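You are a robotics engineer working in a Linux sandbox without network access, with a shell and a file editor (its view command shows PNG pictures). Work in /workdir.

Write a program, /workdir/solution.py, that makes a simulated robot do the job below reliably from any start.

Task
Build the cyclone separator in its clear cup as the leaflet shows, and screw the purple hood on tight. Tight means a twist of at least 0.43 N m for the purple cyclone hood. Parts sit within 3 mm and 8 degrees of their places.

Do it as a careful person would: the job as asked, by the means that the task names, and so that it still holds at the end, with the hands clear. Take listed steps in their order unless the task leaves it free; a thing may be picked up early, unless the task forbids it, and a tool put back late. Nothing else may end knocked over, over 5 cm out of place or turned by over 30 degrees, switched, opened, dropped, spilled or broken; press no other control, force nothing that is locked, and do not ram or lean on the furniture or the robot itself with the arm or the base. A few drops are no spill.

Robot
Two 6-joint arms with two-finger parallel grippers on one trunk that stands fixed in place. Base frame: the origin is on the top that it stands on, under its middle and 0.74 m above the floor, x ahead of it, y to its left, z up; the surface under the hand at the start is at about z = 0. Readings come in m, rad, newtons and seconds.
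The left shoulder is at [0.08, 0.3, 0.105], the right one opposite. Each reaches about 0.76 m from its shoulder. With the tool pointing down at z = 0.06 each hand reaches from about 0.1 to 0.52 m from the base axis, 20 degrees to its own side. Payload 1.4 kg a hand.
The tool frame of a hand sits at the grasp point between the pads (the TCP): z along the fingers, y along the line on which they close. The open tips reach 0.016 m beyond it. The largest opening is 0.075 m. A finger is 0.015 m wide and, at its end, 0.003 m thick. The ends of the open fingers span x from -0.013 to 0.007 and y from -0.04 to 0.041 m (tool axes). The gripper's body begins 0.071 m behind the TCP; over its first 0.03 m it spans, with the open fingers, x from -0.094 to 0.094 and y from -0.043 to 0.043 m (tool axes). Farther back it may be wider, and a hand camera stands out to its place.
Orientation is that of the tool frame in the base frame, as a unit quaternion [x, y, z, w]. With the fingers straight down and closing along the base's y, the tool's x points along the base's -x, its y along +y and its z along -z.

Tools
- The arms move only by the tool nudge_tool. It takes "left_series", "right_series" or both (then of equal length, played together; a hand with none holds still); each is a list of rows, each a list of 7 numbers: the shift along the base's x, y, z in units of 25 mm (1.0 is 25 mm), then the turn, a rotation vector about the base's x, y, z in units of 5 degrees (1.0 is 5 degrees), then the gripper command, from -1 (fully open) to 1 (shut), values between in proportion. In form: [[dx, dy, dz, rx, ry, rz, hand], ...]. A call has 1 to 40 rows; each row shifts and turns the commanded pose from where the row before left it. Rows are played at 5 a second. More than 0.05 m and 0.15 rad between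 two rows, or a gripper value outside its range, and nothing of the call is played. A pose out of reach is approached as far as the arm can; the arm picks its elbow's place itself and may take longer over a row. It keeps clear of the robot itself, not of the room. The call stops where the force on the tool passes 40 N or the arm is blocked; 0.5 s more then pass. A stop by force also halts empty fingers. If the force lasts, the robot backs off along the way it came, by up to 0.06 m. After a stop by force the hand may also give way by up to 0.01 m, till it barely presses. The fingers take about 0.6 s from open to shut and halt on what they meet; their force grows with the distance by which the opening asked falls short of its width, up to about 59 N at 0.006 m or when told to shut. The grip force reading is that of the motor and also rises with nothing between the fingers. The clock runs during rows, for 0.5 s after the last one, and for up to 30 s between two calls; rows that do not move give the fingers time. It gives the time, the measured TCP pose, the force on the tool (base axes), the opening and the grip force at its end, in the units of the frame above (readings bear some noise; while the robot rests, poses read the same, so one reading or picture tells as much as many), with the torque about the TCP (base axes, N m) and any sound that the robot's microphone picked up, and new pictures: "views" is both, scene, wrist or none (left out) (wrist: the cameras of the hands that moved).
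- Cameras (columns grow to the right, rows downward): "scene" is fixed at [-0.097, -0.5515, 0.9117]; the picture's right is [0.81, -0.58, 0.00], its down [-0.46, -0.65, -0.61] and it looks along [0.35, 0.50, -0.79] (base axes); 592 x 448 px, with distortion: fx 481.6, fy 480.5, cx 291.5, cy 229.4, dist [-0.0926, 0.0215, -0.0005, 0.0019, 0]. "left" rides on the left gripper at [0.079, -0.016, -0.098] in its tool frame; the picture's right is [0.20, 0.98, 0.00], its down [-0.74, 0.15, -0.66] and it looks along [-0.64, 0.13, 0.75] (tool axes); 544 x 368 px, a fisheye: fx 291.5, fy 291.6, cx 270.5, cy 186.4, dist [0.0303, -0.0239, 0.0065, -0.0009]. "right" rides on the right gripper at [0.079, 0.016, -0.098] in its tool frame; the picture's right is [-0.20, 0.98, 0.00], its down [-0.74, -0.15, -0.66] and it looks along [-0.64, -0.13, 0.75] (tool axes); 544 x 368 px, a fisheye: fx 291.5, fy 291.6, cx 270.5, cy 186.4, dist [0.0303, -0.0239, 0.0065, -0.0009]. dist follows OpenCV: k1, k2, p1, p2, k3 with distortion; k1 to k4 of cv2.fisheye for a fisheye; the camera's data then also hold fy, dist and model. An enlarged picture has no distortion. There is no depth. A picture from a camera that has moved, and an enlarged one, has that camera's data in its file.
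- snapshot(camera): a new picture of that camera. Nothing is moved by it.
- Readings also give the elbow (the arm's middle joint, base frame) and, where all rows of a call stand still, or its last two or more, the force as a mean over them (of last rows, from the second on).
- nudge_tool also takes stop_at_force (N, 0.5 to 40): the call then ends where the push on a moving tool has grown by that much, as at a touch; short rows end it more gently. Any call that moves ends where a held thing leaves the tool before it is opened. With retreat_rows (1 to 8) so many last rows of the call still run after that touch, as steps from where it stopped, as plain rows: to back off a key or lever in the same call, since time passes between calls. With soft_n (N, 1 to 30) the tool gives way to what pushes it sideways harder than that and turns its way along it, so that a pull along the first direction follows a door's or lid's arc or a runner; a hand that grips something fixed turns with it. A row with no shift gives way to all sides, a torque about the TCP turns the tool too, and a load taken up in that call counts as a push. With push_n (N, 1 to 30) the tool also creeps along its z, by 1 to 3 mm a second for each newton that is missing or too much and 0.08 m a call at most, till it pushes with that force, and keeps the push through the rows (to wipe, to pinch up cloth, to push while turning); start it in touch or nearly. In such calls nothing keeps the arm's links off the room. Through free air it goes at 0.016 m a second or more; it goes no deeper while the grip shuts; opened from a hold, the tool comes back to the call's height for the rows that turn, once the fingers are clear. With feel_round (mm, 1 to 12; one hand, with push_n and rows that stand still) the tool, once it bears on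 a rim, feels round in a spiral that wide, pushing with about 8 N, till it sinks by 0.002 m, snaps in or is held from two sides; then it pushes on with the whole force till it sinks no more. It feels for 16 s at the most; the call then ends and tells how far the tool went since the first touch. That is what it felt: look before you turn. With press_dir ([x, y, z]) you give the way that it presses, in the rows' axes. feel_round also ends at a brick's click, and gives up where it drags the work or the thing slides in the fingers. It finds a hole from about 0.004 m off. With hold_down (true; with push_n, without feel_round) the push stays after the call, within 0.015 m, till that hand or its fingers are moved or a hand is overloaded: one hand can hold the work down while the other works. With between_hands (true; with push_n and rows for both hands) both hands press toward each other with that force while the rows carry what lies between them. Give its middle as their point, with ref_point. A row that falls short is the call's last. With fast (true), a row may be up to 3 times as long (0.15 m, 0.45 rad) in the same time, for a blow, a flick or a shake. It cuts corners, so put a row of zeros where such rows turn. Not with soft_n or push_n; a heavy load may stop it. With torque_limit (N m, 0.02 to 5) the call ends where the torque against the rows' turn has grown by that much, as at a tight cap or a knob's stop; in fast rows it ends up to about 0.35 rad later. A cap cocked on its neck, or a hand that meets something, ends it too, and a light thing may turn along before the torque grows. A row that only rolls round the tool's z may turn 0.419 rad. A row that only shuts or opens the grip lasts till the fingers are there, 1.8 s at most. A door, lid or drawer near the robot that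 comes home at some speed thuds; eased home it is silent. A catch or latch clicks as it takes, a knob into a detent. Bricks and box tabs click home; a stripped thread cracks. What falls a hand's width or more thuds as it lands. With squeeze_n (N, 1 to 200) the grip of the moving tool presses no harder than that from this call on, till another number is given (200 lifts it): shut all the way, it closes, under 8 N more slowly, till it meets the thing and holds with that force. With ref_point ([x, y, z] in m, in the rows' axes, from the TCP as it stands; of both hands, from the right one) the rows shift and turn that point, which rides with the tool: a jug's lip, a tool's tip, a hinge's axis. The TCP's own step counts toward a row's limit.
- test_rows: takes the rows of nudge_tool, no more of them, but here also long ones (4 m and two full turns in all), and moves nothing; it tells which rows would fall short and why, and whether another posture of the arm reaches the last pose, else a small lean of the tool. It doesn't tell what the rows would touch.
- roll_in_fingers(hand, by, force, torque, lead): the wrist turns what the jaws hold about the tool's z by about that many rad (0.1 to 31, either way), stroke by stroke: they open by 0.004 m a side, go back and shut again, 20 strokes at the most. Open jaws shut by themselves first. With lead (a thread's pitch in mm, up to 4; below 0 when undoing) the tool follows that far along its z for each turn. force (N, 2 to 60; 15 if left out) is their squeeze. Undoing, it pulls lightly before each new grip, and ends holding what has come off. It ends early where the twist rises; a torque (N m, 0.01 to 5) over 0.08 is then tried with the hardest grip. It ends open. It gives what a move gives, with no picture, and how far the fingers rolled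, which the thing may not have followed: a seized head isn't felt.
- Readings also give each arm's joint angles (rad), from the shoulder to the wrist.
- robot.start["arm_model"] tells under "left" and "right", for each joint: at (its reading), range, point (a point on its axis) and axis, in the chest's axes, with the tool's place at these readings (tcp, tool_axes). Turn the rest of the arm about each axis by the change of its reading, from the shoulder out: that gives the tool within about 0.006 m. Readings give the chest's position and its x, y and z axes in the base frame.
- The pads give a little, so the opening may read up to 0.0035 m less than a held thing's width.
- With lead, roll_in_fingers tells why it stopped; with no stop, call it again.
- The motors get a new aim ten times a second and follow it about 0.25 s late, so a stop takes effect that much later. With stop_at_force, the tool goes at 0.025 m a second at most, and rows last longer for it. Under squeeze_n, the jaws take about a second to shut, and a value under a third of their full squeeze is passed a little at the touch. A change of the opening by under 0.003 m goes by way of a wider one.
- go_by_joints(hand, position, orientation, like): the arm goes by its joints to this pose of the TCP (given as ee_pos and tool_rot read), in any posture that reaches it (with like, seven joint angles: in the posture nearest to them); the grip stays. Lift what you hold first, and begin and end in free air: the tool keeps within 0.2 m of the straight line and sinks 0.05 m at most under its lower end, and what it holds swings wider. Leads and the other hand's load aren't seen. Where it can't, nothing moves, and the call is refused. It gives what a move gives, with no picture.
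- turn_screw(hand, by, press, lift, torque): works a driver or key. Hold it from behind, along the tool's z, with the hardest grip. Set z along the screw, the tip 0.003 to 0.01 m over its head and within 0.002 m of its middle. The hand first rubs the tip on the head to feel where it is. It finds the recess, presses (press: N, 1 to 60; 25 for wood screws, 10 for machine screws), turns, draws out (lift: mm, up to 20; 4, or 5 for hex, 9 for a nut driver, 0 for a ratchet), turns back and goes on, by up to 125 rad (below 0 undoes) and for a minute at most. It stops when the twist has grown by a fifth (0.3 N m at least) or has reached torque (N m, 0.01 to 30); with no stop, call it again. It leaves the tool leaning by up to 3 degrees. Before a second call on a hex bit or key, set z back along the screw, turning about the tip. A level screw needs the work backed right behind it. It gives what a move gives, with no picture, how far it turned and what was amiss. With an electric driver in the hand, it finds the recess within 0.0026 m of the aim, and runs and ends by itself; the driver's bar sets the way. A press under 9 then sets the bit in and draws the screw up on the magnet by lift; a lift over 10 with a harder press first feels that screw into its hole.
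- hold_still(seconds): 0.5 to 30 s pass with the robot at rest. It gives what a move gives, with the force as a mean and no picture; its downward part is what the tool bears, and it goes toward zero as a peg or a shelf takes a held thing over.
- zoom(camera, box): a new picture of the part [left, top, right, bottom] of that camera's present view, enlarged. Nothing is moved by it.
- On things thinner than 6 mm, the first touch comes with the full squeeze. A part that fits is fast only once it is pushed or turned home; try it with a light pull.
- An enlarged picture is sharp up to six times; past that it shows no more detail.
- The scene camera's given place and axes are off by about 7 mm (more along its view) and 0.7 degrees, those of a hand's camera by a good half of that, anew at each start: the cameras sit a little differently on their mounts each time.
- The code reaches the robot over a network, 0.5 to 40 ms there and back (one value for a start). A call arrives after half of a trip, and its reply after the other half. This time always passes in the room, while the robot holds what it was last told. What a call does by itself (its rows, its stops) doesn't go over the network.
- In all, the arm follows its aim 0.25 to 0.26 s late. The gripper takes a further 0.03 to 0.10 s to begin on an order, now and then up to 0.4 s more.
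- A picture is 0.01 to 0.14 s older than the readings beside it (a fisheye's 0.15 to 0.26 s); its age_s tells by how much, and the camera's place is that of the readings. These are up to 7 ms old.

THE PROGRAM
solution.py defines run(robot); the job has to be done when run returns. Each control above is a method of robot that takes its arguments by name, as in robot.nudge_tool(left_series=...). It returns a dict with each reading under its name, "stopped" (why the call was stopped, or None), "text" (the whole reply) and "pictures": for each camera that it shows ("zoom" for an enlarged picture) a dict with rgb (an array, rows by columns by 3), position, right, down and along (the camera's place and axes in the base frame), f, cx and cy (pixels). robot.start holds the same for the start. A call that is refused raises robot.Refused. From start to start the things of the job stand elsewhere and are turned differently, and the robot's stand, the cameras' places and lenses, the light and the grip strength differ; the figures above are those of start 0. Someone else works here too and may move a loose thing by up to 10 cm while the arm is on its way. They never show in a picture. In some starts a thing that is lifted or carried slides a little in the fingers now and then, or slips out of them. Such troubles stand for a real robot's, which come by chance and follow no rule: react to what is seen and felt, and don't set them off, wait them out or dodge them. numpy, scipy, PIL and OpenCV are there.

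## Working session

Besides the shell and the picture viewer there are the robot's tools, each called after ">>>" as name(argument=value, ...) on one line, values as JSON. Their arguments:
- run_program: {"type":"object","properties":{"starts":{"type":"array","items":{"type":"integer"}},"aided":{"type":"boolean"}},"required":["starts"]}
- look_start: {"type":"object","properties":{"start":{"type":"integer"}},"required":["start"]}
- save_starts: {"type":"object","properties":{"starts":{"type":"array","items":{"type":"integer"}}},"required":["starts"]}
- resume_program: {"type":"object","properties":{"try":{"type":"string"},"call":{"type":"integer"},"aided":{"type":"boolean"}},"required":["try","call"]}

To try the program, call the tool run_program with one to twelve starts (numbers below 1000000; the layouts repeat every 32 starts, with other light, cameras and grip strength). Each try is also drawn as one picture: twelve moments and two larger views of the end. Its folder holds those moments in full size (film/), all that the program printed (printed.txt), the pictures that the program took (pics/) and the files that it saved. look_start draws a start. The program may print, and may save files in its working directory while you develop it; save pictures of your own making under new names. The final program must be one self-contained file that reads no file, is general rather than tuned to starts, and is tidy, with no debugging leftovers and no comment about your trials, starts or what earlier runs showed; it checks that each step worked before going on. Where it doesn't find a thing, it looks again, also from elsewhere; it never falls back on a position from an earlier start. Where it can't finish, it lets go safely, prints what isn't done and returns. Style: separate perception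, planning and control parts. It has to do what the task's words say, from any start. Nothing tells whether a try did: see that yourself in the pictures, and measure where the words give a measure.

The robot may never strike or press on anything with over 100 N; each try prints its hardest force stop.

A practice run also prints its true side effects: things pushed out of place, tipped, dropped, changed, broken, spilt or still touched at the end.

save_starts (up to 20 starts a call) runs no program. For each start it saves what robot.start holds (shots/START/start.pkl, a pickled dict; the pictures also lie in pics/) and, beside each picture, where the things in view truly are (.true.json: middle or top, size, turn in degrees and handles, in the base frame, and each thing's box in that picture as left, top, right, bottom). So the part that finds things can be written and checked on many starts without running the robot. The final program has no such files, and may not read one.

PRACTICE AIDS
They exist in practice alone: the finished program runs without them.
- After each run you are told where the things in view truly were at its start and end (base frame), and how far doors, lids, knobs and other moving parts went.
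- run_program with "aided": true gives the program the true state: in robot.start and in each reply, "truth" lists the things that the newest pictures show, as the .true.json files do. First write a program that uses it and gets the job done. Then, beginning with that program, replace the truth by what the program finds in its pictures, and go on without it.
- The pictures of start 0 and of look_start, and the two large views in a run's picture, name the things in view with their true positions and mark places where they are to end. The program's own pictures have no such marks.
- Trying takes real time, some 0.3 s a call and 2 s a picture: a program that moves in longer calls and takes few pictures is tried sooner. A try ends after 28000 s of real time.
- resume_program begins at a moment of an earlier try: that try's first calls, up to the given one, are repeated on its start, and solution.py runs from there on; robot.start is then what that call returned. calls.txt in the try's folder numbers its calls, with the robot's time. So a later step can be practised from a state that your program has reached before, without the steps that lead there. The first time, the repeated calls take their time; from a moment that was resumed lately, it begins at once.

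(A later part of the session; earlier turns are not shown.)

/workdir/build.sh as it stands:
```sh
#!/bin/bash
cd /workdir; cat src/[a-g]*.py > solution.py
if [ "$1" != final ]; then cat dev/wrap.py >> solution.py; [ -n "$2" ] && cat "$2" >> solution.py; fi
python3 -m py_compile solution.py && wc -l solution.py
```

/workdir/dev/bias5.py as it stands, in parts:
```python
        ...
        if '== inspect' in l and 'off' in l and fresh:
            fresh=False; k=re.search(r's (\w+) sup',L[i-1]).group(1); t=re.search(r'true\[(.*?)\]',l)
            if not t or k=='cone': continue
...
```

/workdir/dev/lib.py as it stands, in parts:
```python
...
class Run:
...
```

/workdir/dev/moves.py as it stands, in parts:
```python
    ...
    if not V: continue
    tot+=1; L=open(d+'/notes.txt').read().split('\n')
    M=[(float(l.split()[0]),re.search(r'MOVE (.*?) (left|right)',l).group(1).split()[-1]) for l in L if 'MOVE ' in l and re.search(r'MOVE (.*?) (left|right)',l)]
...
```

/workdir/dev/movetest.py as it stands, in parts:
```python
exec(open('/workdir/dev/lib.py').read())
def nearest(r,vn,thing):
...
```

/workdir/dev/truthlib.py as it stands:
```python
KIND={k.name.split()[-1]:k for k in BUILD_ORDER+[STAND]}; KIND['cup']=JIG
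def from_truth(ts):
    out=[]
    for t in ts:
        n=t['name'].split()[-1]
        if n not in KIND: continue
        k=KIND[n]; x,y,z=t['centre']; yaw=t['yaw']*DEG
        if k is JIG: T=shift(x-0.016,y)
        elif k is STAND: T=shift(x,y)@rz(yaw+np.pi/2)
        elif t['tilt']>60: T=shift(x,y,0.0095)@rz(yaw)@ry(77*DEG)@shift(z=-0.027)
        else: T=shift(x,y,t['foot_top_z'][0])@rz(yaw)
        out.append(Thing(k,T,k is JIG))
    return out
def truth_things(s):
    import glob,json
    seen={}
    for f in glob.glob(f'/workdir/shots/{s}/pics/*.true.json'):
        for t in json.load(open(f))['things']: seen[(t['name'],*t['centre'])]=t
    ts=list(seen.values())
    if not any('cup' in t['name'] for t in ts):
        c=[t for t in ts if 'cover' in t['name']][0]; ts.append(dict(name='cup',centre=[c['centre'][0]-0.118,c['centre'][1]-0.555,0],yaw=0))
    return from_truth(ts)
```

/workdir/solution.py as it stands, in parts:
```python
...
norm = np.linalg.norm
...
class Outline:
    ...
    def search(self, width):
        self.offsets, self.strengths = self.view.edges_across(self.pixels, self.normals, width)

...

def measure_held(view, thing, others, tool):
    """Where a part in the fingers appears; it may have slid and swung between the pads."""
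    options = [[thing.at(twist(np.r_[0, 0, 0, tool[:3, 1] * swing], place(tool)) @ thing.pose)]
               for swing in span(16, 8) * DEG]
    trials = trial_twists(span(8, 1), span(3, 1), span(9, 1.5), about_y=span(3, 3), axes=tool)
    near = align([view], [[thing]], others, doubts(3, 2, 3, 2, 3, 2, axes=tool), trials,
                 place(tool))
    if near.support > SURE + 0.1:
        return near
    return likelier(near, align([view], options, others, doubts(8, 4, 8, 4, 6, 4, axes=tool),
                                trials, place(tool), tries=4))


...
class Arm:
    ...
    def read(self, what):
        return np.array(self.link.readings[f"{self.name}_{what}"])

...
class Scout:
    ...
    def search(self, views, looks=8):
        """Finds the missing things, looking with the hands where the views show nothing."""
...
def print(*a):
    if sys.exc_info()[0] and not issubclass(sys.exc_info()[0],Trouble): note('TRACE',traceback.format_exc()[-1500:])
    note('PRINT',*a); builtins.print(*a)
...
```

```bash
cd /workdir; ./build.sh final; grep -n "#" solution.py | grep -v "# ====" | cut -c1-150 | head -90; sed -n '/^class Scout/,/def calibrate/p' solution.py
```

```text
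2548 solution.py
33:MISHAPS = (Trouble, ValueError)     # the latter where readings leave a computation without answer
37:# Geometry: poses
140:# Geometry: the arms
147:JOINT_LOW = np.array([-2.58, -1.535, 0.55, -1.5359, 0.035, -2.059])     # the elbow stays bent
236:# Geometry: the things (sizes in millimetres, z up from each thing's foot)
383:    period: float = 0.0     # the turn after which it looks the same; 0 if round
384:    tips: float = 0.0       # height of the fingertips on it
385:    width: float = 0.0      # what the fingers read when they hold it
386:    slack: float = 3.5      # by how much that reading may differ
387:    aside: float = 0.0      # distance of a pinched wall from its axis
388:    squeeze: float = 200.0  # newtons
389:    seat: float = 0.0       # height of its foot when it is built in
390:    entry: float = 0.0      # height of its foot when it first has to fit closely
391:    clear: float = 0.0      # height of its foot for passing over the assembly
392:    floats: bool = False    # whether it stays where it is put, as its seat does not centre it
393:    leeway: tuple = (3, 3)  # how far off and askew (degrees) it may appear in its seat
394:    lying: tuple = ()       # tilt (degrees) and height of its foot when on its side
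527:    guards = [(upper @ shift(z=0.128), (0, 0, 136), 45.5),      # boxes: half sizes and margin
575:# Perception: pictures
578:# Log red/green, log blue/green and log brightness against the table: means, then spreads.
591:TABLE_TINT = (-0.18, 0.09, 4.7)     # till it has been measured with the camera at hand
766:# Perception: laying the shapes' edges on those in the pictures
806:    pose: np.ndarray            # where the first of the things turned out to be
807:    motion: np.ndarray          # what moves them all there
808:    support: float = 0.0        # the share of their edges that was found
809:    count: int = 0              # how many edge points were in view
828:    no_spin = np.outer(spin, spin) * (0 if first.kind.period else 1e10)     # for round things
902:# Perception: finding and measuring things
905:SURE = 0.55     # the edge support from which a fit is believed
906:DETAIL = 600    # pixels to the metre that a view needs for a thing to be found in it
1160:# Perception: calibrating an arm
1232:# Planning: clearance and paths
1235:ROOMY = 0.05        # clearances above this are all the same
1236:TIGHT = 0.003       # the least clearance that is allowed
1237:BERTH = 0.025       # the clearance wanted on the way
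1253:    other_arm: np.ndarray       # balls that fill it
1254:    floor: float = 0.0          # the hand stays above this height
1255:    setbacks: list = ()         # tool poses at which moves have failed
1398:# Planning: which hand grips a part how
1422:    neighbours: tuple = ()      # things that may come to stand round it
1636:# Control: one arm
1641:TRAVEL, CARRY, APPROACH, INSERT = 0.2, 0.15, 0.06, 0.03     # metres a second
1668:        self.trend = np.zeros(6, int)                       # the way each joint last turned
1669:        self.lags = np.outer((0, 1, -1), FRICTION_LAG)      # one row for each trend
1671:        self.goal, self.setbacks = None, []                 # tool poses: at work, and failed at
1795:        across = np.cross((0, 1, 0), pose[:3, 2])       # the pads turn its axis square to them
1807:# Control: the hands' ways over the bench
1880:# The job: what is known of the bench
1897:        self.lost = {}          # by kind, the part that went missing last, as it was then
1997:# The job: taking pictures
2071:# The job: finding the things and keeping track of them
2135:                        # The camera's place is known better than its aim.
2291:        # Where the seat does not centre the part, the arm's own reckoning counts as much.
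2312:# The job: building
2315:ATTEMPTS = 12           # at each step
2316:REFUSALS = 32           # ways of getting at a part that are tried in one attempt
2317:CREEP = 0.5 * MM        # how far the soft arm stretches while it presses
2318:PRESS = 0.007           # how far the aim goes beyond a seat, to press the part home
2319:STALLED = 0.0045        # a part that stays this much higher than its aim has caught on something
2322:TIGHT_TWIST = 0.58      # N m over the twist of free running; 0.43 is asked for
class Scout:
    """Looks for things with all three cameras, and checks on them as the work goes on."""

    def __init__(self, arms, bench, eyes, mover):
        self.arms, self.bench, self.eyes, self.mover = arms, bench, eyes, mover

    def survey(self):
        self.bench.jig = self.jig_from_above() or self.jig_from_the_hands()
        self.bench.things = [self.bench.jig]
        views = self.eyes.tiles(self.bench.region)
        for arm in sorted(self.arms.values(),
                          key=lambda arm: -norm(arm.model.foot - self.bench.jig.middle)):
            views += self.calibrate(arm)
        ready = [arm for arm in self.arms.values() if arm.calibration.done]
        if not ready:
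            raise Trouble("no hand camera could make out the jig")
        drift = [place(arm.model.tool(arm.home) - forward(arm.side, arm.home)) for arm in ready]
        self.bench.robot_base = shift(*np.mean(drift, 0)[:2])
        self.search(views)

    def jig_from_above(self):
        """Finds the jig with the scene camera, whose pose is then counted from it."""
        points = table_points(*BEFORE_THE_ROBOT, 0.02)
        weights = np.ones(len(points))
        for needed in (0.8, 0.65, 0.5):
            weights[self.clear_view(points, weights)] *= 10
            self.eyes.wide("scene")
            views = self.eyes.tiles(BEFORE_THE_ROBOT)
            for jig in find(views, JIG, 1, BEFORE_THE_ROBOT, [], SURE - 0.1):
                jig = Thing(JIG, levelled(jig.pose), fixed=True)
                view = self.eyes.close("scene", jig.hull)
                pose, fit = measure_camera(view, jig, 0.5, SCENE_CAMERA_DOUBT)
                if fit.support > SURE - 0.1 and view.shows(jig.dabs).mean() >= needed:
                    self.eyes.scene_pose = pose
                    return jig
                weights[norm(points - place(jig.pose), axis=1) < 0.13] *= 10
        return None

    def clear_view(self, points, weights):
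        """Parks the arms where they hide least of the weighted points; which ones stay hidden."""
        in_view, hidden = self.eyes.scene_past([]).shows(points), np.zeros(len(points), bool)
        for arm in self.arms.values():
            postures = parkings(arm.side)
            covers = (arm_covers(arm.model, joints, FULL_OPENING, 0.008) for joints in postures)
            covered = in_view & ~np.array([self.eyes.scene_past(c).shows(points) for c in covers])
            best = (covered @ weights / weights.sum() + 0.02 * np.arange(len(postures))).argmin()
            arm.parking, hidden = postures[best], hidden | covered[best]
            self.mover.park(arm)
        return hidden

    def jig_from_the_hands(self):
        """Finds the jig with a hand camera; the scene camera, which cannot, is then left aside."""
        self.eyes.scene_helps = False
        for arm in self.arms.values():
            for posture in peeks(arm.side):
                self.mover.travel(arm, posture)
                view = self.eyes.wide(arm.name)
                spots = peaks_on_table([view], JIG, BEFORE_THE_ROBOT, [], False)
                for spot in itertools.islice(spots, 6):
                    pose, fit = measure_camera(view, Thing(JIG, shift(*spot)), 9, HAND_CAMERA_DOUBT)
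                    if fit.support > SURE:
                        # The camera's place is known better than its aim.
                        there = (shift(*place(view.pose)) @ rz(heading(fit.motion))
                                 @ shift(*spot - place(pose)))
                        return Thing(JIG, levelled(there), fixed=True)
        raise Trouble("the jig with the cup was not found")

    def calibrate(self, arm, wanted=6):
```

```bash
cd /workdir; cp solution.py old/final_039.py; cat dev/drop.py; python3 - <<'EOF'
exec(open('/workdir/dev/lib.py').read())
import re
for name in ('25.33','26.34','26.37','29.111','29.98','32.160','38.137','39.206'):
    r=Run(name); L=open(r.dir+'/notes.txt').read().split('\n')
    i=next(i for i,l in enumerate(L) if 'PRINT' in l and 'left the tool' in l); k=re.search(r'(\w+): the (left|right)',L[i]).group(1); t=float(L[i].split()[0])
    held=[l for l in L[:i] if 'measure_held' in l][-1]; p=np.array(re.search(r'true\[(.*?)\]',held).group(1).split(),float)/1000
    before=[x for v in r.views if v['clock']<t for x in v['truth'] if x['name'].endswith(k)]
    after=[x for v in r.views if t<=v['clock']<t+40 for x in v['truth'] if x['name'].endswith(k) and min(norm(np.subtract(x['centre'],b['centre'])) for b in before)>0.004]
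    print(name,k,'lifted at',p,'stop at',re.search(r'at (\[.*?\])',L[i-1]).group(1),'landed',after[0]['centre'] if after else None,after and after[0]['tilt'])
EOF
```

```text
# ---- practice only: let parts fall on purpose, to see how they land and to try the recovery
class DROP:
    rng=np.random.default_rng(int(os.getcwd().split('start')[-1])+1000*int(os.getcwd().split('/')[-1][:3])); at=None; done=0; chance={}; default=0.3; stats_only=False; last=None
_carry=Job.carry
def _dropping_carry(self,arm,spot):
    key=len(self.bench.to_do)
    if key!=DROP.last and spot.final:
        DROP.last=key
        if DROP.rng.random()<DROP.chance.get(arm.load.thing.kind,DROP.default): DROP.at=DROP.rng.uniform(0.05,0.85)
    try: _carry(self,arm,spot)
    finally: DROP.at=None
Job.carry=_dropping_carry
_play=Arm.play
def _dropping_play(self,aims,**o):
    if DROP.at is None or not self.load or len(aims)<4: return _play(self,aims,**o)
    f,DROP.at=DROP.at,None; k=min(max(1,int(f*len(aims))),len(aims)-1,36); batch=np.array(list(aims[:k])+[aims[min(k+i,len(aims)-1)] for i in range(3)])
    ser=self.series(batch); rows=ser[self.name+'_series']; kind=self.load.thing.kind
    for r in rows[k:]: r[6]=1-2*min(kind.width*MM+0.012,FULL_OPENING)/FULL_OPENING
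    P=self.model.tool(batch[k])@self.load.pose
    self.link.call('nudge_tool',**ser); self.aim=batch[-1]; self.link.call('hold_still',seconds=2); self.set_fingers(0.0)
    seen={}
    for cam in ('scene',self.name):
        for t in self.link.call('snapshot',camera=cam).get('truth',[]): seen[(t['name'],*t['centre'])]=t
    W=DEV.true_jig@inv(DEV.job.bench.jig.pose); known=[apply(W,t.middle[None])[0] for t in DEV.job.bench.but(self.load.thing)]
    out=[t for t in seen.values() if t['name'].split()[-1] in KIND and min(norm(np.array(t['centre'])-q) for q in known)>0.012]
    rel=lambda p:_r((np.array(p)-place(DEV.true_jig))*1000,0)
    note('DROP %s f%.2f from'%(kind.name.split()[-1],f),rel(place(W@P)),'->',*['%s %s tilt %s;'%(t['name'].split()[-1],rel(t['centre']),t['tilt']) for t in out])
    raise Trouble('dropped on purpose')
Arm.play=_dropping_play
25.33 cone lifted at [0.291 0.065 0.124] stop at [164 -37 82] landed [0.174, -0.056, 0.052] 1
26.34 shroud lifted at [0.425 0.092 0.042] stop at [382 75 162] landed [0.427, 0.13, 0.025] 0
26.37 shroud lifted at [0.452 0.154 0.045] stop at [360 57 192] landed [0.446, 0.148, 0.025] 0
29.111 cartridge lifted at [ 0.162 -0.243  0.044] stop at [233 -176 166] landed [0.19, -0.224, 0.015] 0
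29.98 cone lifted at [ 0.293 -0.119  0.132] stop at [313 -143 133] landed [0.285, -0.097, 0.118] 51
32.160 deck lifted at [0.455 0.439 0.032] stop at [445 244 126] landed [0.461, 0.341, 0.01] 0
38.137 shroud lifted at [0.366 0.082 0.047] stop at [288 -12 162] landed [0.332, 0.041, 0.025] 0
39.206 skirt lifted at [0.337 0.444 0.037] stop at [380 276 143] landed [0.355, 0.394, 0.014] 0
```

```bash
cd /workdir; sed -i 's/DROP.rng.uniform(0.05,0.85)/DROP.rng.uniform(0.08,0.42)/; s/chance={}; default=0.3/chance={CONE:0.22}; default=0.45/' dev/drop.py; ./build.sh dev dev/drop.py
```

```text
2709 solution.py
```

>>> run_program(starts=[224,226,227,229,232,235,236,240,242,243,244,248], aided=true)

```text
start 224: the program ran to its end; ended at 726 s after 643 calls; force stops 0; side effects: none; picture: runs/040_start224/film.png
truly, at the start (base frame, m): grey dust tube middle [0.443, 0.103, 0.034], turned 120.0 degrees; orange dust skirt middle [0.258, 0.349, 0.014], turned 76.0 degrees; mesh shroud middle [0.442, 0.268, 0.025], turned 62.0 degrees; white cone deck middle [0.455, 0.441, 0.01], turned 142.0 degrees; yellow cyclone cone middle [0.076, -0.092, 0.027], turned 170.0 degrees; yellow cyclone cone middle [0.217, 0.243, 0.027], turned 12.0 degrees; yellow cyclone cone middle [0.13, 0.036, 0.027], turned -100.0 degrees; yellow cyclone cone middle [0.346, -0.145, 0.027], turned 173.0 degrees; yellow cyclone cone middle [0.172, -0.335, 0.027], turned -73.0 degrees; yellow cyclone cone middle [0.445, 0.02, 0.027], turned 63.0 degrees; blue vortex disc middle [0.427, -0.1, 0.018], turned -90.0 degrees; small pleated cartridge middle [0.301, -0.335, 0.015], turned 140.0 degrees; purple cyclone hood middle [0.489, -0.269, 0.053], turned -121.0 degrees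; cone stand middle [0.282, -0.13, 0.02], turned -90.0 degrees; clear cyclone cup middle [0.308, 0.065, 0.049], turned -90.0 degrees; cyclone leaflet middle [0.636, 0.065, 0.133], turned -90.0 degrees
truly, at the end (base frame, m): orange dust skirt middle [0.293, 0.066, 0.059], turned 25.0 degrees; yellow cyclone cone middle [0.293, 0.101, 0.095], turned -161.0 degrees; yellow cyclone cone middle [0.262, 0.049, 0.095], turned -157.0 degrees; blue vortex disc middle [0.293, 0.066, 0.131], turned -90.0 degrees; small pleated cartridge middle [0.293, 0.067, 0.141], turned -73.0 degrees; purple cyclone hood middle [0.292, 0.065, 0.132], turned -126.0 degrees; bearing block middle [0.247, 0.588, 0.022], turned -90.0 degrees; red comb middle [0.302, 0.62, 0.024], turned -90.0 degrees; comb board middle [0.272, 0.62, 0.011], turned -90.0 degrees; bearing block middle [0.247, 0.652, 0.022], turned -90.0 degrees; clear turbo brush cover middle [0.426, 0.62, 0.029], turned -90.0 degrees
The grey dust tube: dropped on purpose.
The white cone deck: dropped on purpose.
The purple cyclone hood: dropped on purpose.
end; to do: 0 tight True real 1531

start 226: the program ran to its end; ended at 735 s after 651 calls; force stops 0; side effects: none; picture: runs/040_start226/film.png
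truly, at the start (base frame, m): grey dust tube middle [0.133, 0.027, 0.034], turned 92.0 degrees; orange dust skirt middle [0.24, 0.099, 0.014], turned -98.0 degrees; mesh shroud middle [0.427, 0.089, 0.025], turned -82.0 degrees; white cone deck middle [0.522, 0.261, 0.01], turned -39.0 degrees; yellow cyclone cone middle [0.285, -0.187, 0.027], turned 34.0 degrees; yellow cyclone cone middle [0.459, -0.015, 0.027], turned -103.0 degrees; yellow cyclone cone middle [0.475, -0.088, 0.027], turned 109.0 degrees; yellow cyclone cone middle [0.165, -0.13, 0.027], turned 50.0 degrees; yellow cyclone cone middle [0.203, -0.2, 0.027], turned -154.0 degrees; yellow cyclone cone middle [0.134, -0.247, 0.027], turned -110.0 degrees; blue vortex disc middle [0.419, -0.262, 0.018], turned -92.0 degrees; small pleated cartridge middle [0.251, -0.46, 0.015], turned 22.0 degrees; purple cyclone hood middle [0.438, -0.408, 0.053], turned 90.0 degrees; cone stand middle [0.282, -0.28, 0.02], turned -90.0 degrees; clear turbo brush cover middle [0.426, 0.47, 0.029], turned -90.0 degrees; red comb middle [0.302, 0.47, 0.024], turned -90.0 degrees
truly, at the end (base frame, m): orange dust skirt middle [0.293, -0.085, 0.059], turned -132.0 degrees; yellow cyclone cone middle [0.294, -0.05, 0.095], turned 0.0 degrees; blue vortex disc middle [0.294, -0.084, 0.131], turned -31.0 degrees; small pleated cartridge middle [0.294, -0.084, 0.141], turned -28.0 degrees; purple cyclone hood middle [0.292, -0.085, 0.132], turned 93.0 degrees; cone stand middle [0.282, -0.28, 0.02], turned -90.0 degrees
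The grey dust tube: dropped on purpose.
The white cone deck: dropped on purpose.
The small pleated cartridge: dropped on purpose.
The purple cyclone hood: dropped on purpose.
end; to do: 0 tight True real 1536

start 227: the program ran to its end; ended at 899 s after 758 calls; force stops 0; side effects: none; picture: runs/040_start227/film.png
truly, at the start (base frame, m): grey dust tube middle [0.327, 0.025, 0.034], turned 104.0 degrees; orange dust skirt middle [0.182, 0.111, 0.014], turned -179.0 degrees; mesh shroud middle [0.458, 0.053, 0.025], turned -87.0 degrees; white cone deck middle [0.449, 0.196, 0.01], turned -93.0 degrees; yellow cyclone cone middle [0.468, -0.098, 0.027], turned 21.0 degrees; yellow cyclone cone middle [0.159, -0.08, 0.027], turned 69.0 degrees; yellow cyclone cone middle [0.333, -0.483, 0.027], turned -73.0 degrees; yellow cyclone cone middle [0.441, -0.18, 0.027], turned 83.0 degrees; yellow cyclone cone middle [0.254, 0.026, 0.027], turned 12.0 degrees; yellow cyclone cone middle [0.39, -0.437, 0.027], turned 19.0 degrees; blue vortex disc middle [0.41, -0.277, 0.018], turned -3.0 degrees; small pleated cartridge middle [0.14, -0.484, 0.015], turned 50.0 degrees; purple cyclone hood middle [0.545, -0.478, 0.053], turned 52.0 degrees; clear turbo brush cover middle [0.426, 0.42, 0.029], turned -90.0 degrees; cone stand middle [0.282, -0.33, 0.02], turned -90.0 degrees; red comb middle [0.302, 0.42, 0.024], turned -90.0 degrees
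truly, at the end (base frame, m): grey dust tube middle [0.291, -0.135, 0.048], turned 114.0 degrees; orange dust skirt middle [0.291, -0.135, 0.059], turned 121.0 degrees; mesh shroud middle [0.291, -0.134, 0.084], turned -101.0 degrees; yellow cyclone cone middle [0.261, -0.151, 0.095], turned 128.0 degrees; yellow cyclone cone middle [0.292, -0.099, 0.095], turned 56.0 degrees; yellow cyclone cone middle [0.322, -0.118, 0.095], turned 68.0 degrees; small pleated cartridge middle [0.291, -0.133, 0.141], turned -125.0 degrees; purple cyclone hood middle [0.292, -0.135, 0.132], turned 22.0 degrees; cone stand middle [0.282, -0.33, 0.02], turned -90.0 degrees; clear cyclone cup middle [0.307, -0.135, 0.049], turned -91.0 degrees
The grey dust tube: dropped on purpose.
The orange dust skirt: dropped on purpose.
The mesh shroud: dropped on purpose.
The yellow cyclone cone: dropped on purpose.
The small pleated cartridge: dropped on purpose.
The small pleated cartridge: the right arm was stopped: stopped in row 14 (right hand): the held thing left the tool; the commanded pose is now the measured one.
The small pleated cartridge: it has been moved.
The small pleated cartridge: it is not seen to sit right.
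end; to do: 0 tight True real 1710

start 229: the program ran to its end; ended at 968 s after 765 calls; force stops 0; side effects: none; picture: runs/040_start229/film.png
truly, at the start (base frame, m): grey dust tube middle [0.158, 0.11, 0.034], turned -7.0 degrees; orange dust skirt middle [0.302, 0.127, 0.014], turned 72.0 degrees; mesh shroud middle [0.456, 0.15, 0.025], turned 175.0 degrees; white cone deck middle [0.459, 0.338, 0.01], turned -84.0 degrees; yellow cyclone cone middle [0.496, -0.063, 0.027], turned -76.0 degrees; yellow cyclone cone middle [0.457, 0.016, 0.027], turned 127.0 degrees; yellow cyclone cone middle [0.209, -0.373, 0.027], turned -106.0 degrees; yellow cyclone cone middle [0.172, -0.13, 0.027], turned -39.0 degrees; yellow cyclone cone middle [0.278, -0.398, 0.027], turned -56.0 degrees; yellow cyclone cone middle [0.421, -0.06, 0.027], turned 158.0 degrees; blue vortex disc middle [0.423, -0.184, 0.018], turned 141.0 degrees; small pleated cartridge middle [0.066, -0.118, 0.015], turned 73.0 degrees; purple cyclone hood middle [0.537, -0.363, 0.053], turned -148.0 degrees; cone stand middle [0.282, -0.23, 0.02], turned -90.0 degrees; clear turbo brush cover middle [0.426, 0.52, 0.029], turned -90.0 degrees; red comb middle [0.302, 0.52, 0.024], turned -90.0 degrees
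truly, at the end (base frame, m): grey dust tube middle [0.292, -0.034, 0.048], turned 175.0 degrees; orange dust skirt middle [0.292, -0.035, 0.059], turned 41.0 degrees; mesh shroud middle [0.292, -0.034, 0.084], turned 136.0 degrees; small pleated cartridge middle [0.292, -0.035, 0.141], turned 156.0 degrees; purple cyclone hood middle [0.292, -0.035, 0.132], turned -180.0 degrees; cone stand middle [0.282, -0.23, 0.02], turned -90.0 degrees
The grey dust tube: it is no longer where it was seen.
The grey dust tube: dropped on purpose.
The mesh shroud: dropped on purpose.
The white cone deck: dropped on purpose.
The yellow cyclone cone: dropped on purpose.
The yellow cyclone cone: dropped on purpose.
The small pleated cartridge: dropped on purpose.
end; to do: 0 tight True real 1642

start 232: the program ran to its end; ended at 719 s after 622 calls; force stops 0; side effects: none; picture: runs/040_start232/film.png
truly, at the start (base frame, m): grey dust tube middle [0.395, 0.335, 0.034], turned -76.0 degrees; orange dust skirt middle [0.248, 0.264, 0.014], turned 54.0 degrees; mesh shroud middle [0.411, 0.188, 0.025], turned -91.0 degrees; white cone deck middle [0.522, 0.369, 0.01], turned 45.0 degrees; yellow cyclone cone middle [0.217, -0.319, 0.027], turned -135.0 degrees; yellow cyclone cone middle [0.446, -0.037, 0.027], turned 118.0 degrees; yellow cyclone cone middle [0.266, -0.325, 0.027], turned -177.0 degrees; yellow cyclone cone middle [0.247, 0.139, 0.027], turned 141.0 degrees; yellow cyclone cone middle [0.163, -0.185, 0.027], turned -84.0 degrees; yellow cyclone cone middle [0.119, -0.08, 0.027], turned 29.0 degrees; blue vortex disc middle [0.452, -0.147, 0.018], turned -103.0 degrees; small pleated cartridge middle [0.127, -0.003, 0.015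], turned -98.0 degrees; purple cyclone hood middle [0.458, -0.324, 0.053], turned 116.0 degrees; cone stand middle [0.282, -0.18, 0.02], turned -90.0 degrees; clear turbo brush cover middle [0.426, 0.57, 0.029], turned -90.0 degrees; bearing block middle [0.247, 0.538, 0.022], turned -90.0 degrees
truly, at the end (base frame, m): grey dust tube middle [0.292, 0.016, 0.048], turned -132.0 degrees; orange dust skirt middle [0.291, 0.016, 0.059], turned -37.0 degrees; mesh shroud middle [0.293, 0.015, 0.084], turned -127.0 degrees; white cone deck middle [0.293, 0.015, 0.102], turned -31.0 degrees; yellow cyclone cone middle [0.262, -0.002, 0.095], turned -81.0 degrees; yellow cyclone cone middle [0.323, 0.032, 0.095], turned 142.0 degrees; yellow cyclone cone middle [0.262, 0.033, 0.095], turned 151.0 degrees; yellow cyclone cone middle [0.293, 0.05, 0.095], turned -45.0 degrees; yellow cyclone cone middle [0.322, -0.003, 0.095], turned 96.0 degrees; blue vortex disc middle [0.293, 0.014, 0.131], turned -31.0 degrees; small pleated cartridge middle [0.293, 0.015, 0.141], turned -77.0 degrees; purple cyclone hood middle [0.292, 0.015, 0.132], turned 89.0 degrees; bearing block middle [0.247, 0.538, 0.022], turned -90.0 degrees; red comb middle [0.302, 0.57, 0.024], turned -90.0 degrees; bearing block middle [0.247, 0.602, 0.022], turned -90.0 degrees; comb board middle [0.272, 0.57, 0.011], turned -90.0 degrees
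The yellow cyclone cone: dropped on purpose.
The yellow cyclone cone: dropped on purpose.
The yellow cyclone cone: it is no longer where it was seen.
The blue vortex disc: dropped on purpose.
end; to do: 0 tight True real 1452

start 235: the program ran to its end; ended at 636 s after 571 calls; force stops 0; side effects: none; picture: runs/040_start235/film.png
truly, at the start (base frame, m): grey dust tube middle [0.138, 0.133, 0.034], turned 11.0 degrees; orange dust skirt middle [0.244, 0.271, 0.014], turned -66.0 degrees; mesh shroud middle [0.389, 0.173, 0.025], turned -93.0 degrees; white cone deck middle [0.458, 0.308, 0.01], turned -86.0 degrees; yellow cyclone cone middle [0.127, -0.028, 0.027], turned 144.0 degrees; yellow cyclone cone middle [0.215, 0.122, 0.027], turned 79.0 degrees; yellow cyclone cone middle [0.381, -0.389, 0.027], turned 129.0 degrees; yellow cyclone cone middle [0.447, -0.174, 0.027], turned -16.0 degrees; yellow cyclone cone middle [0.371, -0.164, 0.027], turned 137.0 degrees; yellow cyclone cone middle [0.428, -0.119, 0.027], turned 74.0 degrees; blue vortex disc middle [0.461, -0.024, 0.018], turned 161.0 degrees; small pleated cartridge middle [0.175, -0.18, 0.015], turned -63.0 degrees; purple cyclone hood middle [0.545, -0.369, 0.053], turned -118.0 degrees; cone stand middle [0.282, -0.23, 0.02], turned -90.0 degrees; clear turbo brush cover middle [0.426, 0.52, 0.029], turned -90.0 degrees; red comb middle [0.302, 0.52, 0.024], turned -90.0 degrees
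truly, at the end (base frame, m): grey dust tube middle [0.293, -0.034, 0.048], turned -28.0 degrees; orange dust skirt middle [0.293, -0.034, 0.059], turned -163.0 degrees; mesh shroud middle [0.293, -0.035, 0.084], turned -129.0 degrees; white cone deck middle [0.293, -0.034, 0.102], turned -151.0 degrees; yellow cyclone cone middle [0.323, -0.052, 0.095], turned 176.0 degrees; yellow cyclone cone middle [0.263, -0.05, 0.095], turned 159.0 degrees; yellow cyclone cone middle [0.323, -0.017, 0.095], turned -46.0 degrees; yellow cyclone cone middle [0.292, -0.069, 0.095], turned -177.0 degrees; yellow cyclone cone middle [0.294, 0.001, 0.095], turned 50.0 degrees; blue vortex disc middle [0.293, -0.034, 0.131], turned 149.0 degrees; small pleated cartridge middle [0.293, -0.034, 0.141], turned -28.0 degrees; purple cyclone hood middle [0.292, -0.035, 0.132], turned -128.0 degrees; cone stand middle [0.282, -0.23, 0.02], turned -90.0 degrees
The yellow cyclone cone: dropped on purpose.
end; to do: 0 tight True real 1367

start 236: the program ran to its end; ended at 648 s after 718 calls; force stops 0; side effects: none; picture: runs/040_start236/film.png
truly, at the start (base frame, m): grey dust tube middle [0.474, -0.184, 0.034], turned 171.0 degrees; orange dust skirt middle [0.244, 0.003, 0.014], turned -26.0 degrees; mesh shroud middle [0.422, -0.061, 0.025], turned -84.0 degrees; white cone deck middle [0.517, 0.125, 0.01], turned 144.0 degrees; yellow cyclone cone middle [0.5, -0.253, 0.027], turned -47.0 degrees; yellow cyclone cone middle [0.166, -0.485, 0.027], turned 33.0 degrees; yellow cyclone cone middle [0.181, -0.402, 0.027], turned -168.0 degrees; yellow cyclone cone middle [0.378, -0.52, 0.027], turned -162.0 degrees; yellow cyclone cone middle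 [0.189, -0.332, 0.027], turned 11.0 degrees; yellow cyclone cone middle [0.12, -0.618, 0.027], turned -102.0 degrees; blue vortex disc middle [0.402, -0.382, 0.018], turned -95.0 degrees; small pleated cartridge middle [0.303, -0.611, 0.015], turned 146.0 degrees; purple cyclone hood middle [0.509, -0.574, 0.053], turned 15.0 degrees; clear turbo brush cover middle [0.426, 0.32, 0.029], turned -90.0 degrees; red comb middle [0.302, 0.32, 0.024], turned -90.0 degrees; clear cyclone cup middle [0.308, -0.235, 0.049], turned -90.0 degrees
truly, at the end (base frame, m): grey dust tube middle [0.292, -0.235, 0.048], turned 153.0 degrees; orange dust skirt middle [0.292, -0.236, 0.059], turned -81.0 degrees; mesh shroud middle [0.293, -0.236, 0.084], turned -82.0 degrees; white cone deck middle [0.293, -0.235, 0.102], turned 91.0 degrees; yellow cyclone cone middle [0.262, -0.219, 0.095], turned -96.0 degrees; yellow cyclone cone middle [0.323, -0.253, 0.095], turned 86.0 degrees; yellow cyclone cone middle [0.209, -0.4, 0.011], turned -129.0 degrees; yellow cyclone cone middle [0.293, -0.2, 0.095], turned -48.0 degrees; yellow cyclone cone middle [0.263, -0.254, 0.095], turned 106.0 degrees; yellow cyclone cone middle [0.323, -0.217, 0.095], turned 4.0 degrees; blue vortex disc middle [0.402, -0.382, 0.018], turned -95.0 degrees; small pleated cartridge middle [0.303, -0.611, 0.015], turned 146.0 degrees; purple cyclone hood middle [0.509, -0.574, 0.053], turned 15.0 degrees; turbo brush shell middle [0.308, 0.545, 0.026], turned -90.0 degrees; bearing block middle [0.247, 0.352, 0.022], turned -90.0 degrees; red comb middle [0.302, 0.32, 0.024], turned -90.0 degrees
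The grey dust tube: dropped on purpose.
The orange dust skirt: it is no longer where it was seen.
The orange dust skirt: dropped on purpose.
The white cone deck: dropped on purpose.
The yellow cyclone cone: dropped on purpose.
The yellow cyclone cone: dropped on purpose.
The yellow cyclone cone: dropped on purpose.
The yellow cyclone cone: neither hand can get at it.
The yellow cyclone cone: neither hand can get at it.
The yellow cyclone cone: neither hand can get at it.
The yellow cyclone cone: neither hand can get at it.
The yellow cyclone cone: neither hand can get at it.
The yellow cyclone cone: neither hand can get at it.
The yellow cyclone cone: neither hand can get at it.
The yellow cyclone cone: neither hand can get at it.
The yellow cyclone cone: neither hand can get at it.
The yellow cyclone cone: neither hand can get at it.
The yellow cyclone cone: neither hand can get at it.
The yellow cyclone cone: neither hand can get at it.
Stopped: too many attempts with the yellow cyclone cone have failed. Not done: the yellow cyclone cone, the blue vortex disc, the small pleated cartridge, the purple cyclone hood, screwing the hood tight.
end; to do: 4 tight False real 1072

start 240: the program ran to its end; ended at 720 s after 653 calls; force stops 0; side effects: none; picture: runs/040_start240/film.png
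truly, at the start (base frame, m): grey dust tube middle [0.454, -0.356, 0.034], turned 40.0 degrees; orange dust skirt middle [0.141, -0.015, 0.014], turned 61.0 degrees; mesh shroud middle [0.389, -0.171, 0.025], turned 90.0 degrees; white cone deck middle [0.49, -0.022, 0.01], turned -176.0 degrees; yellow cyclone cone middle [0.324, -0.429, 0.027], turned -76.0 degrees; yellow cyclone cone middle [0.113, -0.408, 0.027], turned -45.0 degrees; yellow cyclone cone middle [0.175, -0.154, 0.027], turned -71.0 degrees; yellow cyclone cone middle [0.127, -0.556, 0.027], turned -115.0 degrees; yellow cyclone cone middle [0.139, -0.332, 0.027], turned -151.0 degrees; yellow cyclone cone middle [0.122, -0.462, 0.027], turned 100.0 degrees; blue vortex disc middle [0.425, -0.486, 0.018], turned -176.0 degrees; small pleated cartridge middle [0.121, -0.63, 0.015], turned -83.0 degrees; purple cyclone hood middle [0.528, -0.655, 0.053], turned 137.0 degrees; clear turbo brush cover middle [0.426, 0.22, 0.029], turned -90.0 degrees; red comb middle [0.302, 0.22, 0.024], turned -90.0 degrees; comb board middle [0.272, 0.22, 0.011], turned -90.0 degrees
truly, at the end (base frame, m): grey dust tube middle [0.293, -0.334, 0.048], turned 31.0 degrees; orange dust skirt middle [0.293, -0.335, 0.059], turned -48.0 degrees; mesh shroud middle [0.293, -0.334, 0.084], turned 54.0 degrees; white cone deck middle [0.294, -0.335, 0.102], turned 149.0 degrees; yellow cyclone cone middle [0.323, -0.354, 0.095], turned -2.0 degrees; yellow cyclone cone middle [0.324, -0.319, 0.095], turned -14.0 degrees; yellow cyclone cone middle [0.294, -0.301, 0.095], turned -44.0 degrees; yellow cyclone cone middle [0.262, -0.352, 0.095], turned 13.0 degrees; blue vortex disc middle [0.293, -0.335, 0.131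], turned -151.0 degrees; small pleated cartridge middle [0.293, -0.335, 0.141], turned 22.0 degrees; purple cyclone hood middle [0.292, -0.335, 0.132], turned 96.0 degrees; cone stand middle [0.282, -0.53, 0.02], turned -90.0 degrees; clear cyclone cup middle [0.308, -0.335, 0.049], turned -91.0 degrees; red comb middle [0.302, 0.22, 0.024], turned -90.0 degrees; comb board middle [0.272, 0.22, 0.011], turned -90.0 degrees; bearing block middle [0.247, 0.188, 0.022], turned -90.0 degrees
The mesh shroud: dropped on purpose.
The white cone deck: it has been moved.
The small pleated cartridge: dropped on purpose.
The purple cyclone hood: dropped on purpose.
end; to do: 0 tight True real 1567

start 242: the program ran to its end; ended at 910 s after 811 calls; force stops 0; side effects: none; picture: runs/040_start242/film.png
truly, at the start (base frame, m): grey dust tube middle [0.144, -0.081, 0.034], turned -155.0 degrees; orange dust skirt middle [0.241, 0.208, 0.014], turned -90.0 degrees; mesh shroud middle [0.403, 0.091, 0.025], turned -92.0 degrees; white cone deck middle [0.545, 0.274, 0.01], turned 119.0 degrees; yellow cyclone cone middle [0.416, -0.507, 0.027], turned 141.0 degrees; yellow cyclone cone middle [0.425, -0.052, 0.027], turned -46.0 degrees; yellow cyclone cone middle [0.284, 0.095, 0.027], turned -10.0 degrees; yellow cyclone cone middle [0.362, -0.215, 0.027], turned -104.0 degrees; yellow cyclone cone middle [0.411, -0.261, 0.027], turned 76.0 degrees; yellow cyclone cone middle [0.154, -0.176, 0.027], turned -166.0 degrees; blue vortex disc middle [0.462, -0.153, 0.018], turned 19.0 degrees; small pleated cartridge middle [0.232, -0.411, 0.015], turned 57.0 degrees; purple cyclone hood middle [0.453, -0.375, 0.053], turned -88.0 degrees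; cone stand middle [0.282, -0.28, 0.02], turned -90.0 degrees; clear turbo brush cover middle [0.426, 0.47, 0.029], turned -90.0 degrees; red comb middle [0.302, 0.47, 0.024], turned -90.0 degrees
truly, at the end (base frame, m): orange dust skirt middle [0.292, -0.085, 0.059], turned -161.0 degrees; mesh shroud middle [0.293, -0.084, 0.084], turned -117.0 degrees; yellow cyclone cone middle [0.324, -0.102, 0.095], turned 108.0 degrees; blue vortex disc middle [0.293, -0.084, 0.131], turned 29.0 degrees; small pleated cartridge middle [0.293, -0.084, 0.141], turned 159.0 degrees; purple cyclone hood middle [0.292, -0.084, 0.132], turned -111.0 degrees; cone stand middle [0.283, -0.28, 0.02], turned -90.0 degrees
The grey dust tube: dropped on purpose.
The orange dust skirt: dropped on purpose.
The mesh shroud: dropped on purpose.
The yellow cyclone cone: the right arm was stopped: stopped in row 5 (right hand): the held thing left the tool; the commanded pose is now the measured one.
The yellow cyclone cone: dropped on purpose.
The yellow cyclone cone: the left arm fell short.
The yellow cyclone cone: the left arm fell short.
The yellow cyclone cone: it is not seen to sit right.
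end; to do: 0 tight True real 1694

start 243: the program ran to its end; ended at 807 s after 747 calls; force stops 0; side effects: none; picture: runs/040_start243/film.png
truly, at the start (base frame, m): grey dust tube middle [0.137, 0.005, 0.034], turned -19.0 degrees; orange dust skirt middle [0.172, 0.168, 0.014], turned -50.0 degrees; mesh shroud middle [0.345, 0.043, 0.025], turned 54.0 degrees; white cone deck middle [0.487, 0.215, 0.01], turned 87.0 degrees; yellow cyclone cone middle [0.323, -0.239, 0.027], turned 57.0 degrees; yellow cyclone cone middle [0.52, -0.424, 0.027], turned -15.0 degrees; yellow cyclone cone middle [0.145, -0.141, 0.027], turned 79.0 degrees; yellow cyclone cone middle [0.197, -0.209, 0.027], turned 40.0 degrees; yellow cyclone cone middle [0.348, -0.53, 0.027], turned 40.0 degrees; yellow cyclone cone middle [0.536, -0.504, 0.027], turned -165.0 degrees; blue vortex disc middle [0.419, -0.286, 0.018], turned 10.0 degrees; small pleated cartridge middle [0.247, -0.467, 0.015], turned 138.0 degrees; purple cyclone hood middle [0.414, -0.426, 0.053], turned 89.0 degrees; clear turbo brush cover middle [0.426, 0.42, 0.029], turned -90.0 degrees; red comb middle [0.302, 0.42, 0.024], turned -90.0 degrees; bearing block middle [0.247, 0.388, 0.022], turned -90.0 degrees
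truly, at the end (base frame, m): grey dust tube middle [0.292, -0.134, 0.048], turned -94.0 degrees; orange dust skirt middle [0.291, -0.134, 0.059], turned 33.0 degrees; mesh shroud middle [0.292, -0.135, 0.084], turned 25.0 degrees; white cone deck middle [0.291, -0.135, 0.102], turned 28.0 degrees; yellow cyclone cone middle [0.322, -0.119, 0.095], turned 71.0 degrees; yellow cyclone cone middle [0.26, -0.151, 0.095], turned 21.0 degrees; yellow cyclone cone middle [0.289, -0.17, 0.095], turned 100.0 degrees; yellow cyclone cone middle [0.292, -0.1, 0.095], turned 157.0 degrees; yellow cyclone cone middle [0.321, -0.153, 0.095], turned -129.0 degrees; blue vortex disc middle [0.291, -0.135, 0.131], turned 29.0 degrees; small pleated cartridge middle [0.291, -0.134, 0.141], turned -138.0 degrees; purple cyclone hood middle [0.292, -0.135, 0.132], turned 78.0 degrees; cone stand middle [0.282, -0.33, 0.02], turned -90.0 degrees; clear cyclone cup middle [0.308, -0.135, 0.049], turned -91.0 degrees
The grey dust tube: dropped on purpose.
The orange dust skirt: dropped on purpose.
The white cone deck: it is no longer where it was seen.
The white cone deck: dropped on purpose.
The yellow cyclone cone: dropped on purpose.
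The yellow cyclone cone: dropped on purpose.
The yellow cyclone cone: dropped on purpose.
end; to do: 0 tight True real 1715

start 244: the program ran to its end; ended at 666 s after 625 calls; force stops 0; side effects: none; picture: runs/040_start244/film.png
truly, at the start (base frame, m): grey dust tube middle [0.156, 0.053, 0.034], turned 137.0 degrees; orange dust skirt middle [0.241, 0.169, 0.014], turned -106.0 degrees; mesh shroud middle [0.435, 0.211, 0.025], turned -88.0 degrees; white cone deck middle [0.521, 0.358, 0.01], turned -107.0 degrees; yellow cyclone cone middle [0.354, 0.108, 0.027], turned -83.0 degrees; yellow cyclone cone middle [0.381, -0.353, 0.027], turned 131.0 degrees; yellow cyclone cone middle [0.396, -0.08, 0.027], turned 124.0 degrees; yellow cyclone cone middle [0.494, -0.131, 0.027], turned 161.0 degrees; yellow cyclone cone middle [0.162, -0.028, 0.027], turned -130.0 degrees; yellow cyclone cone middle [0.379, -0.216, 0.027], turned -28.0 degrees; blue vortex disc middle [0.46, 0.024, 0.018], turned 13.0 degrees; small pleated cartridge middle [0.08, -0.121, 0.015], turned 63.0 degrees; purple cyclone hood middle [0.624, -0.335, 0.053], turned -91.0 degrees; cone stand middle [0.282, -0.18, 0.02], turned -90.0 degrees; clear turbo brush cover middle [0.426, 0.57, 0.029], turned -90.0 degrees; bearing block middle [0.247, 0.538, 0.022], turned -90.0 degrees
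truly, at the end (base frame, m): blue vortex disc middle [0.291, 0.016, 0.131], turned 28.0 degrees; small pleated cartridge middle [0.291, 0.015, 0.141], turned 114.0 degrees; purple cyclone hood middle [0.292, 0.015, 0.132], turned -121.0 degrees; turbo brush shell middle [0.308, 0.795, 0.026], turned -90.0 degrees; small brush roll middle [0.262, 1.02, 0.034], turned -90.0 degrees; bearing block middle [0.247, 0.602, 0.022], turned -90.0 degrees; axle board middle [0.357, 1.02, 0.019], turned -90.0 degrees; comb board middle [0.272, 0.57, 0.011], turned -90.0 degrees; cone stand middle [0.282, -0.18, 0.02], turned -90.0 degrees; bearing block middle [0.247, 0.538, 0.022], turned -90.0 degrees; red comb middle [0.302, 0.57, 0.024], turned -90.0 degrees
The grey dust tube: it is no longer where it was seen.
The yellow cyclone cone: dropped on purpose.
end; to do: 0 tight True real 1399

start 248: the program ran to its end; ended at 947 s after 793 calls; force stops 0; side effects: none; picture: runs/040_start248/film.png
truly, at the start (base frame, m): grey dust tube middle [0.129, -0.11, 0.034], turned -115.0 degrees; orange dust skirt middle [0.162, 0.056, 0.014], turned 50.0 degrees; mesh shroud middle [0.371, -0.077, 0.025], turned -94.0 degrees; white cone deck middle [0.516, 0.076, 0.01], turned 36.0 degrees; yellow cyclone cone middle [0.361, -0.362, 0.027], turned -177.0 degrees; yellow cyclone cone middle [0.16, -0.221, 0.027], turned 117.0 degrees; yellow cyclone cone middle [0.268, -0.552, 0.027], turned -19.0 degrees; yellow cyclone cone middle [0.457, -0.188, 0.027], turned -32.0 degrees; yellow cyclone cone middle [0.185, -0.494, 0.027], turned -23.0 degrees; blue vortex disc middle [0.455, -0.344, 0.018], turned 178.0 degrees; small pleated cartridge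 middle [0.234, -0.623, 0.015], turned 9.0 degrees; purple cyclone hood middle [0.428, -0.504, 0.053], turned 14.0 degrees; clear turbo brush cover middle [0.426, 0.32, 0.029], turned -90.0 degrees; red comb middle [0.302, 0.32, 0.024], turned -90.0 degrees; clear cyclone cup middle [0.308, -0.235, 0.049], turned -90.0 degrees; comb board middle [0.272, 0.32, 0.011], turned -90.0 degrees
truly, at the end (base frame, m): grey dust tube middle [0.292, -0.235, 0.048], turned -148.0 degrees; orange dust skirt middle [0.291, -0.235, 0.059], turned 6.0 degrees; mesh shroud middle [0.293, -0.235, 0.084], turned -123.0 degrees; white cone deck middle [0.292, -0.234, 0.102], turned -31.0 degrees; yellow cyclone cone middle [0.323, -0.217, 0.095], turned 146.0 degrees; yellow cyclone cone middle [0.262, -0.251, 0.095], turned 66.0 degrees; yellow cyclone cone middle [0.293, -0.199, 0.095], turned -45.0 degrees; yellow cyclone cone middle [0.322, -0.252, 0.095], turned -9.0 degrees; small pleated cartridge middle [0.293, -0.234, 0.141], turned 124.0 degrees; purple cyclone hood middle [0.292, -0.235, 0.132], turned -24.0 degrees; cone stand middle [0.282, -0.43, 0.02], turned -90.0 degrees; clear cyclone cup middle [0.308, -0.235, 0.049], turned -91.0 degrees; axle board middle [0.357, 0.77, 0.019], turned -90.0 degrees; turbo brush shell middle [0.308, 0.545, 0.026], turned -90.0 degrees
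The orange dust skirt: dropped on purpose.
The white cone deck: dropped on purpose.
The yellow cyclone cone: dropped on purpose.
The yellow cyclone cone: dropped on purpose.
The yellow cyclone cone: dropped on purpose.
The yellow cyclone cone: it is no longer where it was seen.
The blue vortex disc: dropped on purpose.
The small pleated cartridge: dropped on purpose.
The small pleated cartridge: it is no longer where it was seen.
end; to do: 0 tight True real 1693
```

```bash
cd /workdir; ls; wc -l src/*; cat build.sh; diff -r src old/src_039 && echo same
```

```text
__pycache__
build.sh
dev
dump.py
mk.sh
mont.py
notes.sh
old
pics
runs
shots
show.py
solution.py
src
start0
   232 src/a_geometry.py
   339 src/b_shapes.py
   327 src/c1_views.py
   330 src/c2_finding.py
   404 src/d_planning.py
   244 src/e_control.py
   432 src/f_scouting.py
   240 src/g_job.py
  2548 total
#!/bin/bash
cd /workdir; cat src/[a-g]*.py > solution.py
if [ "$1" != final ]; then cat dev/wrap.py >> solution.py; [ -n "$2" ] && cat "$2" >> solution.py; fi
python3 -m py_compile solution.py && wc -l solution.py
same
```

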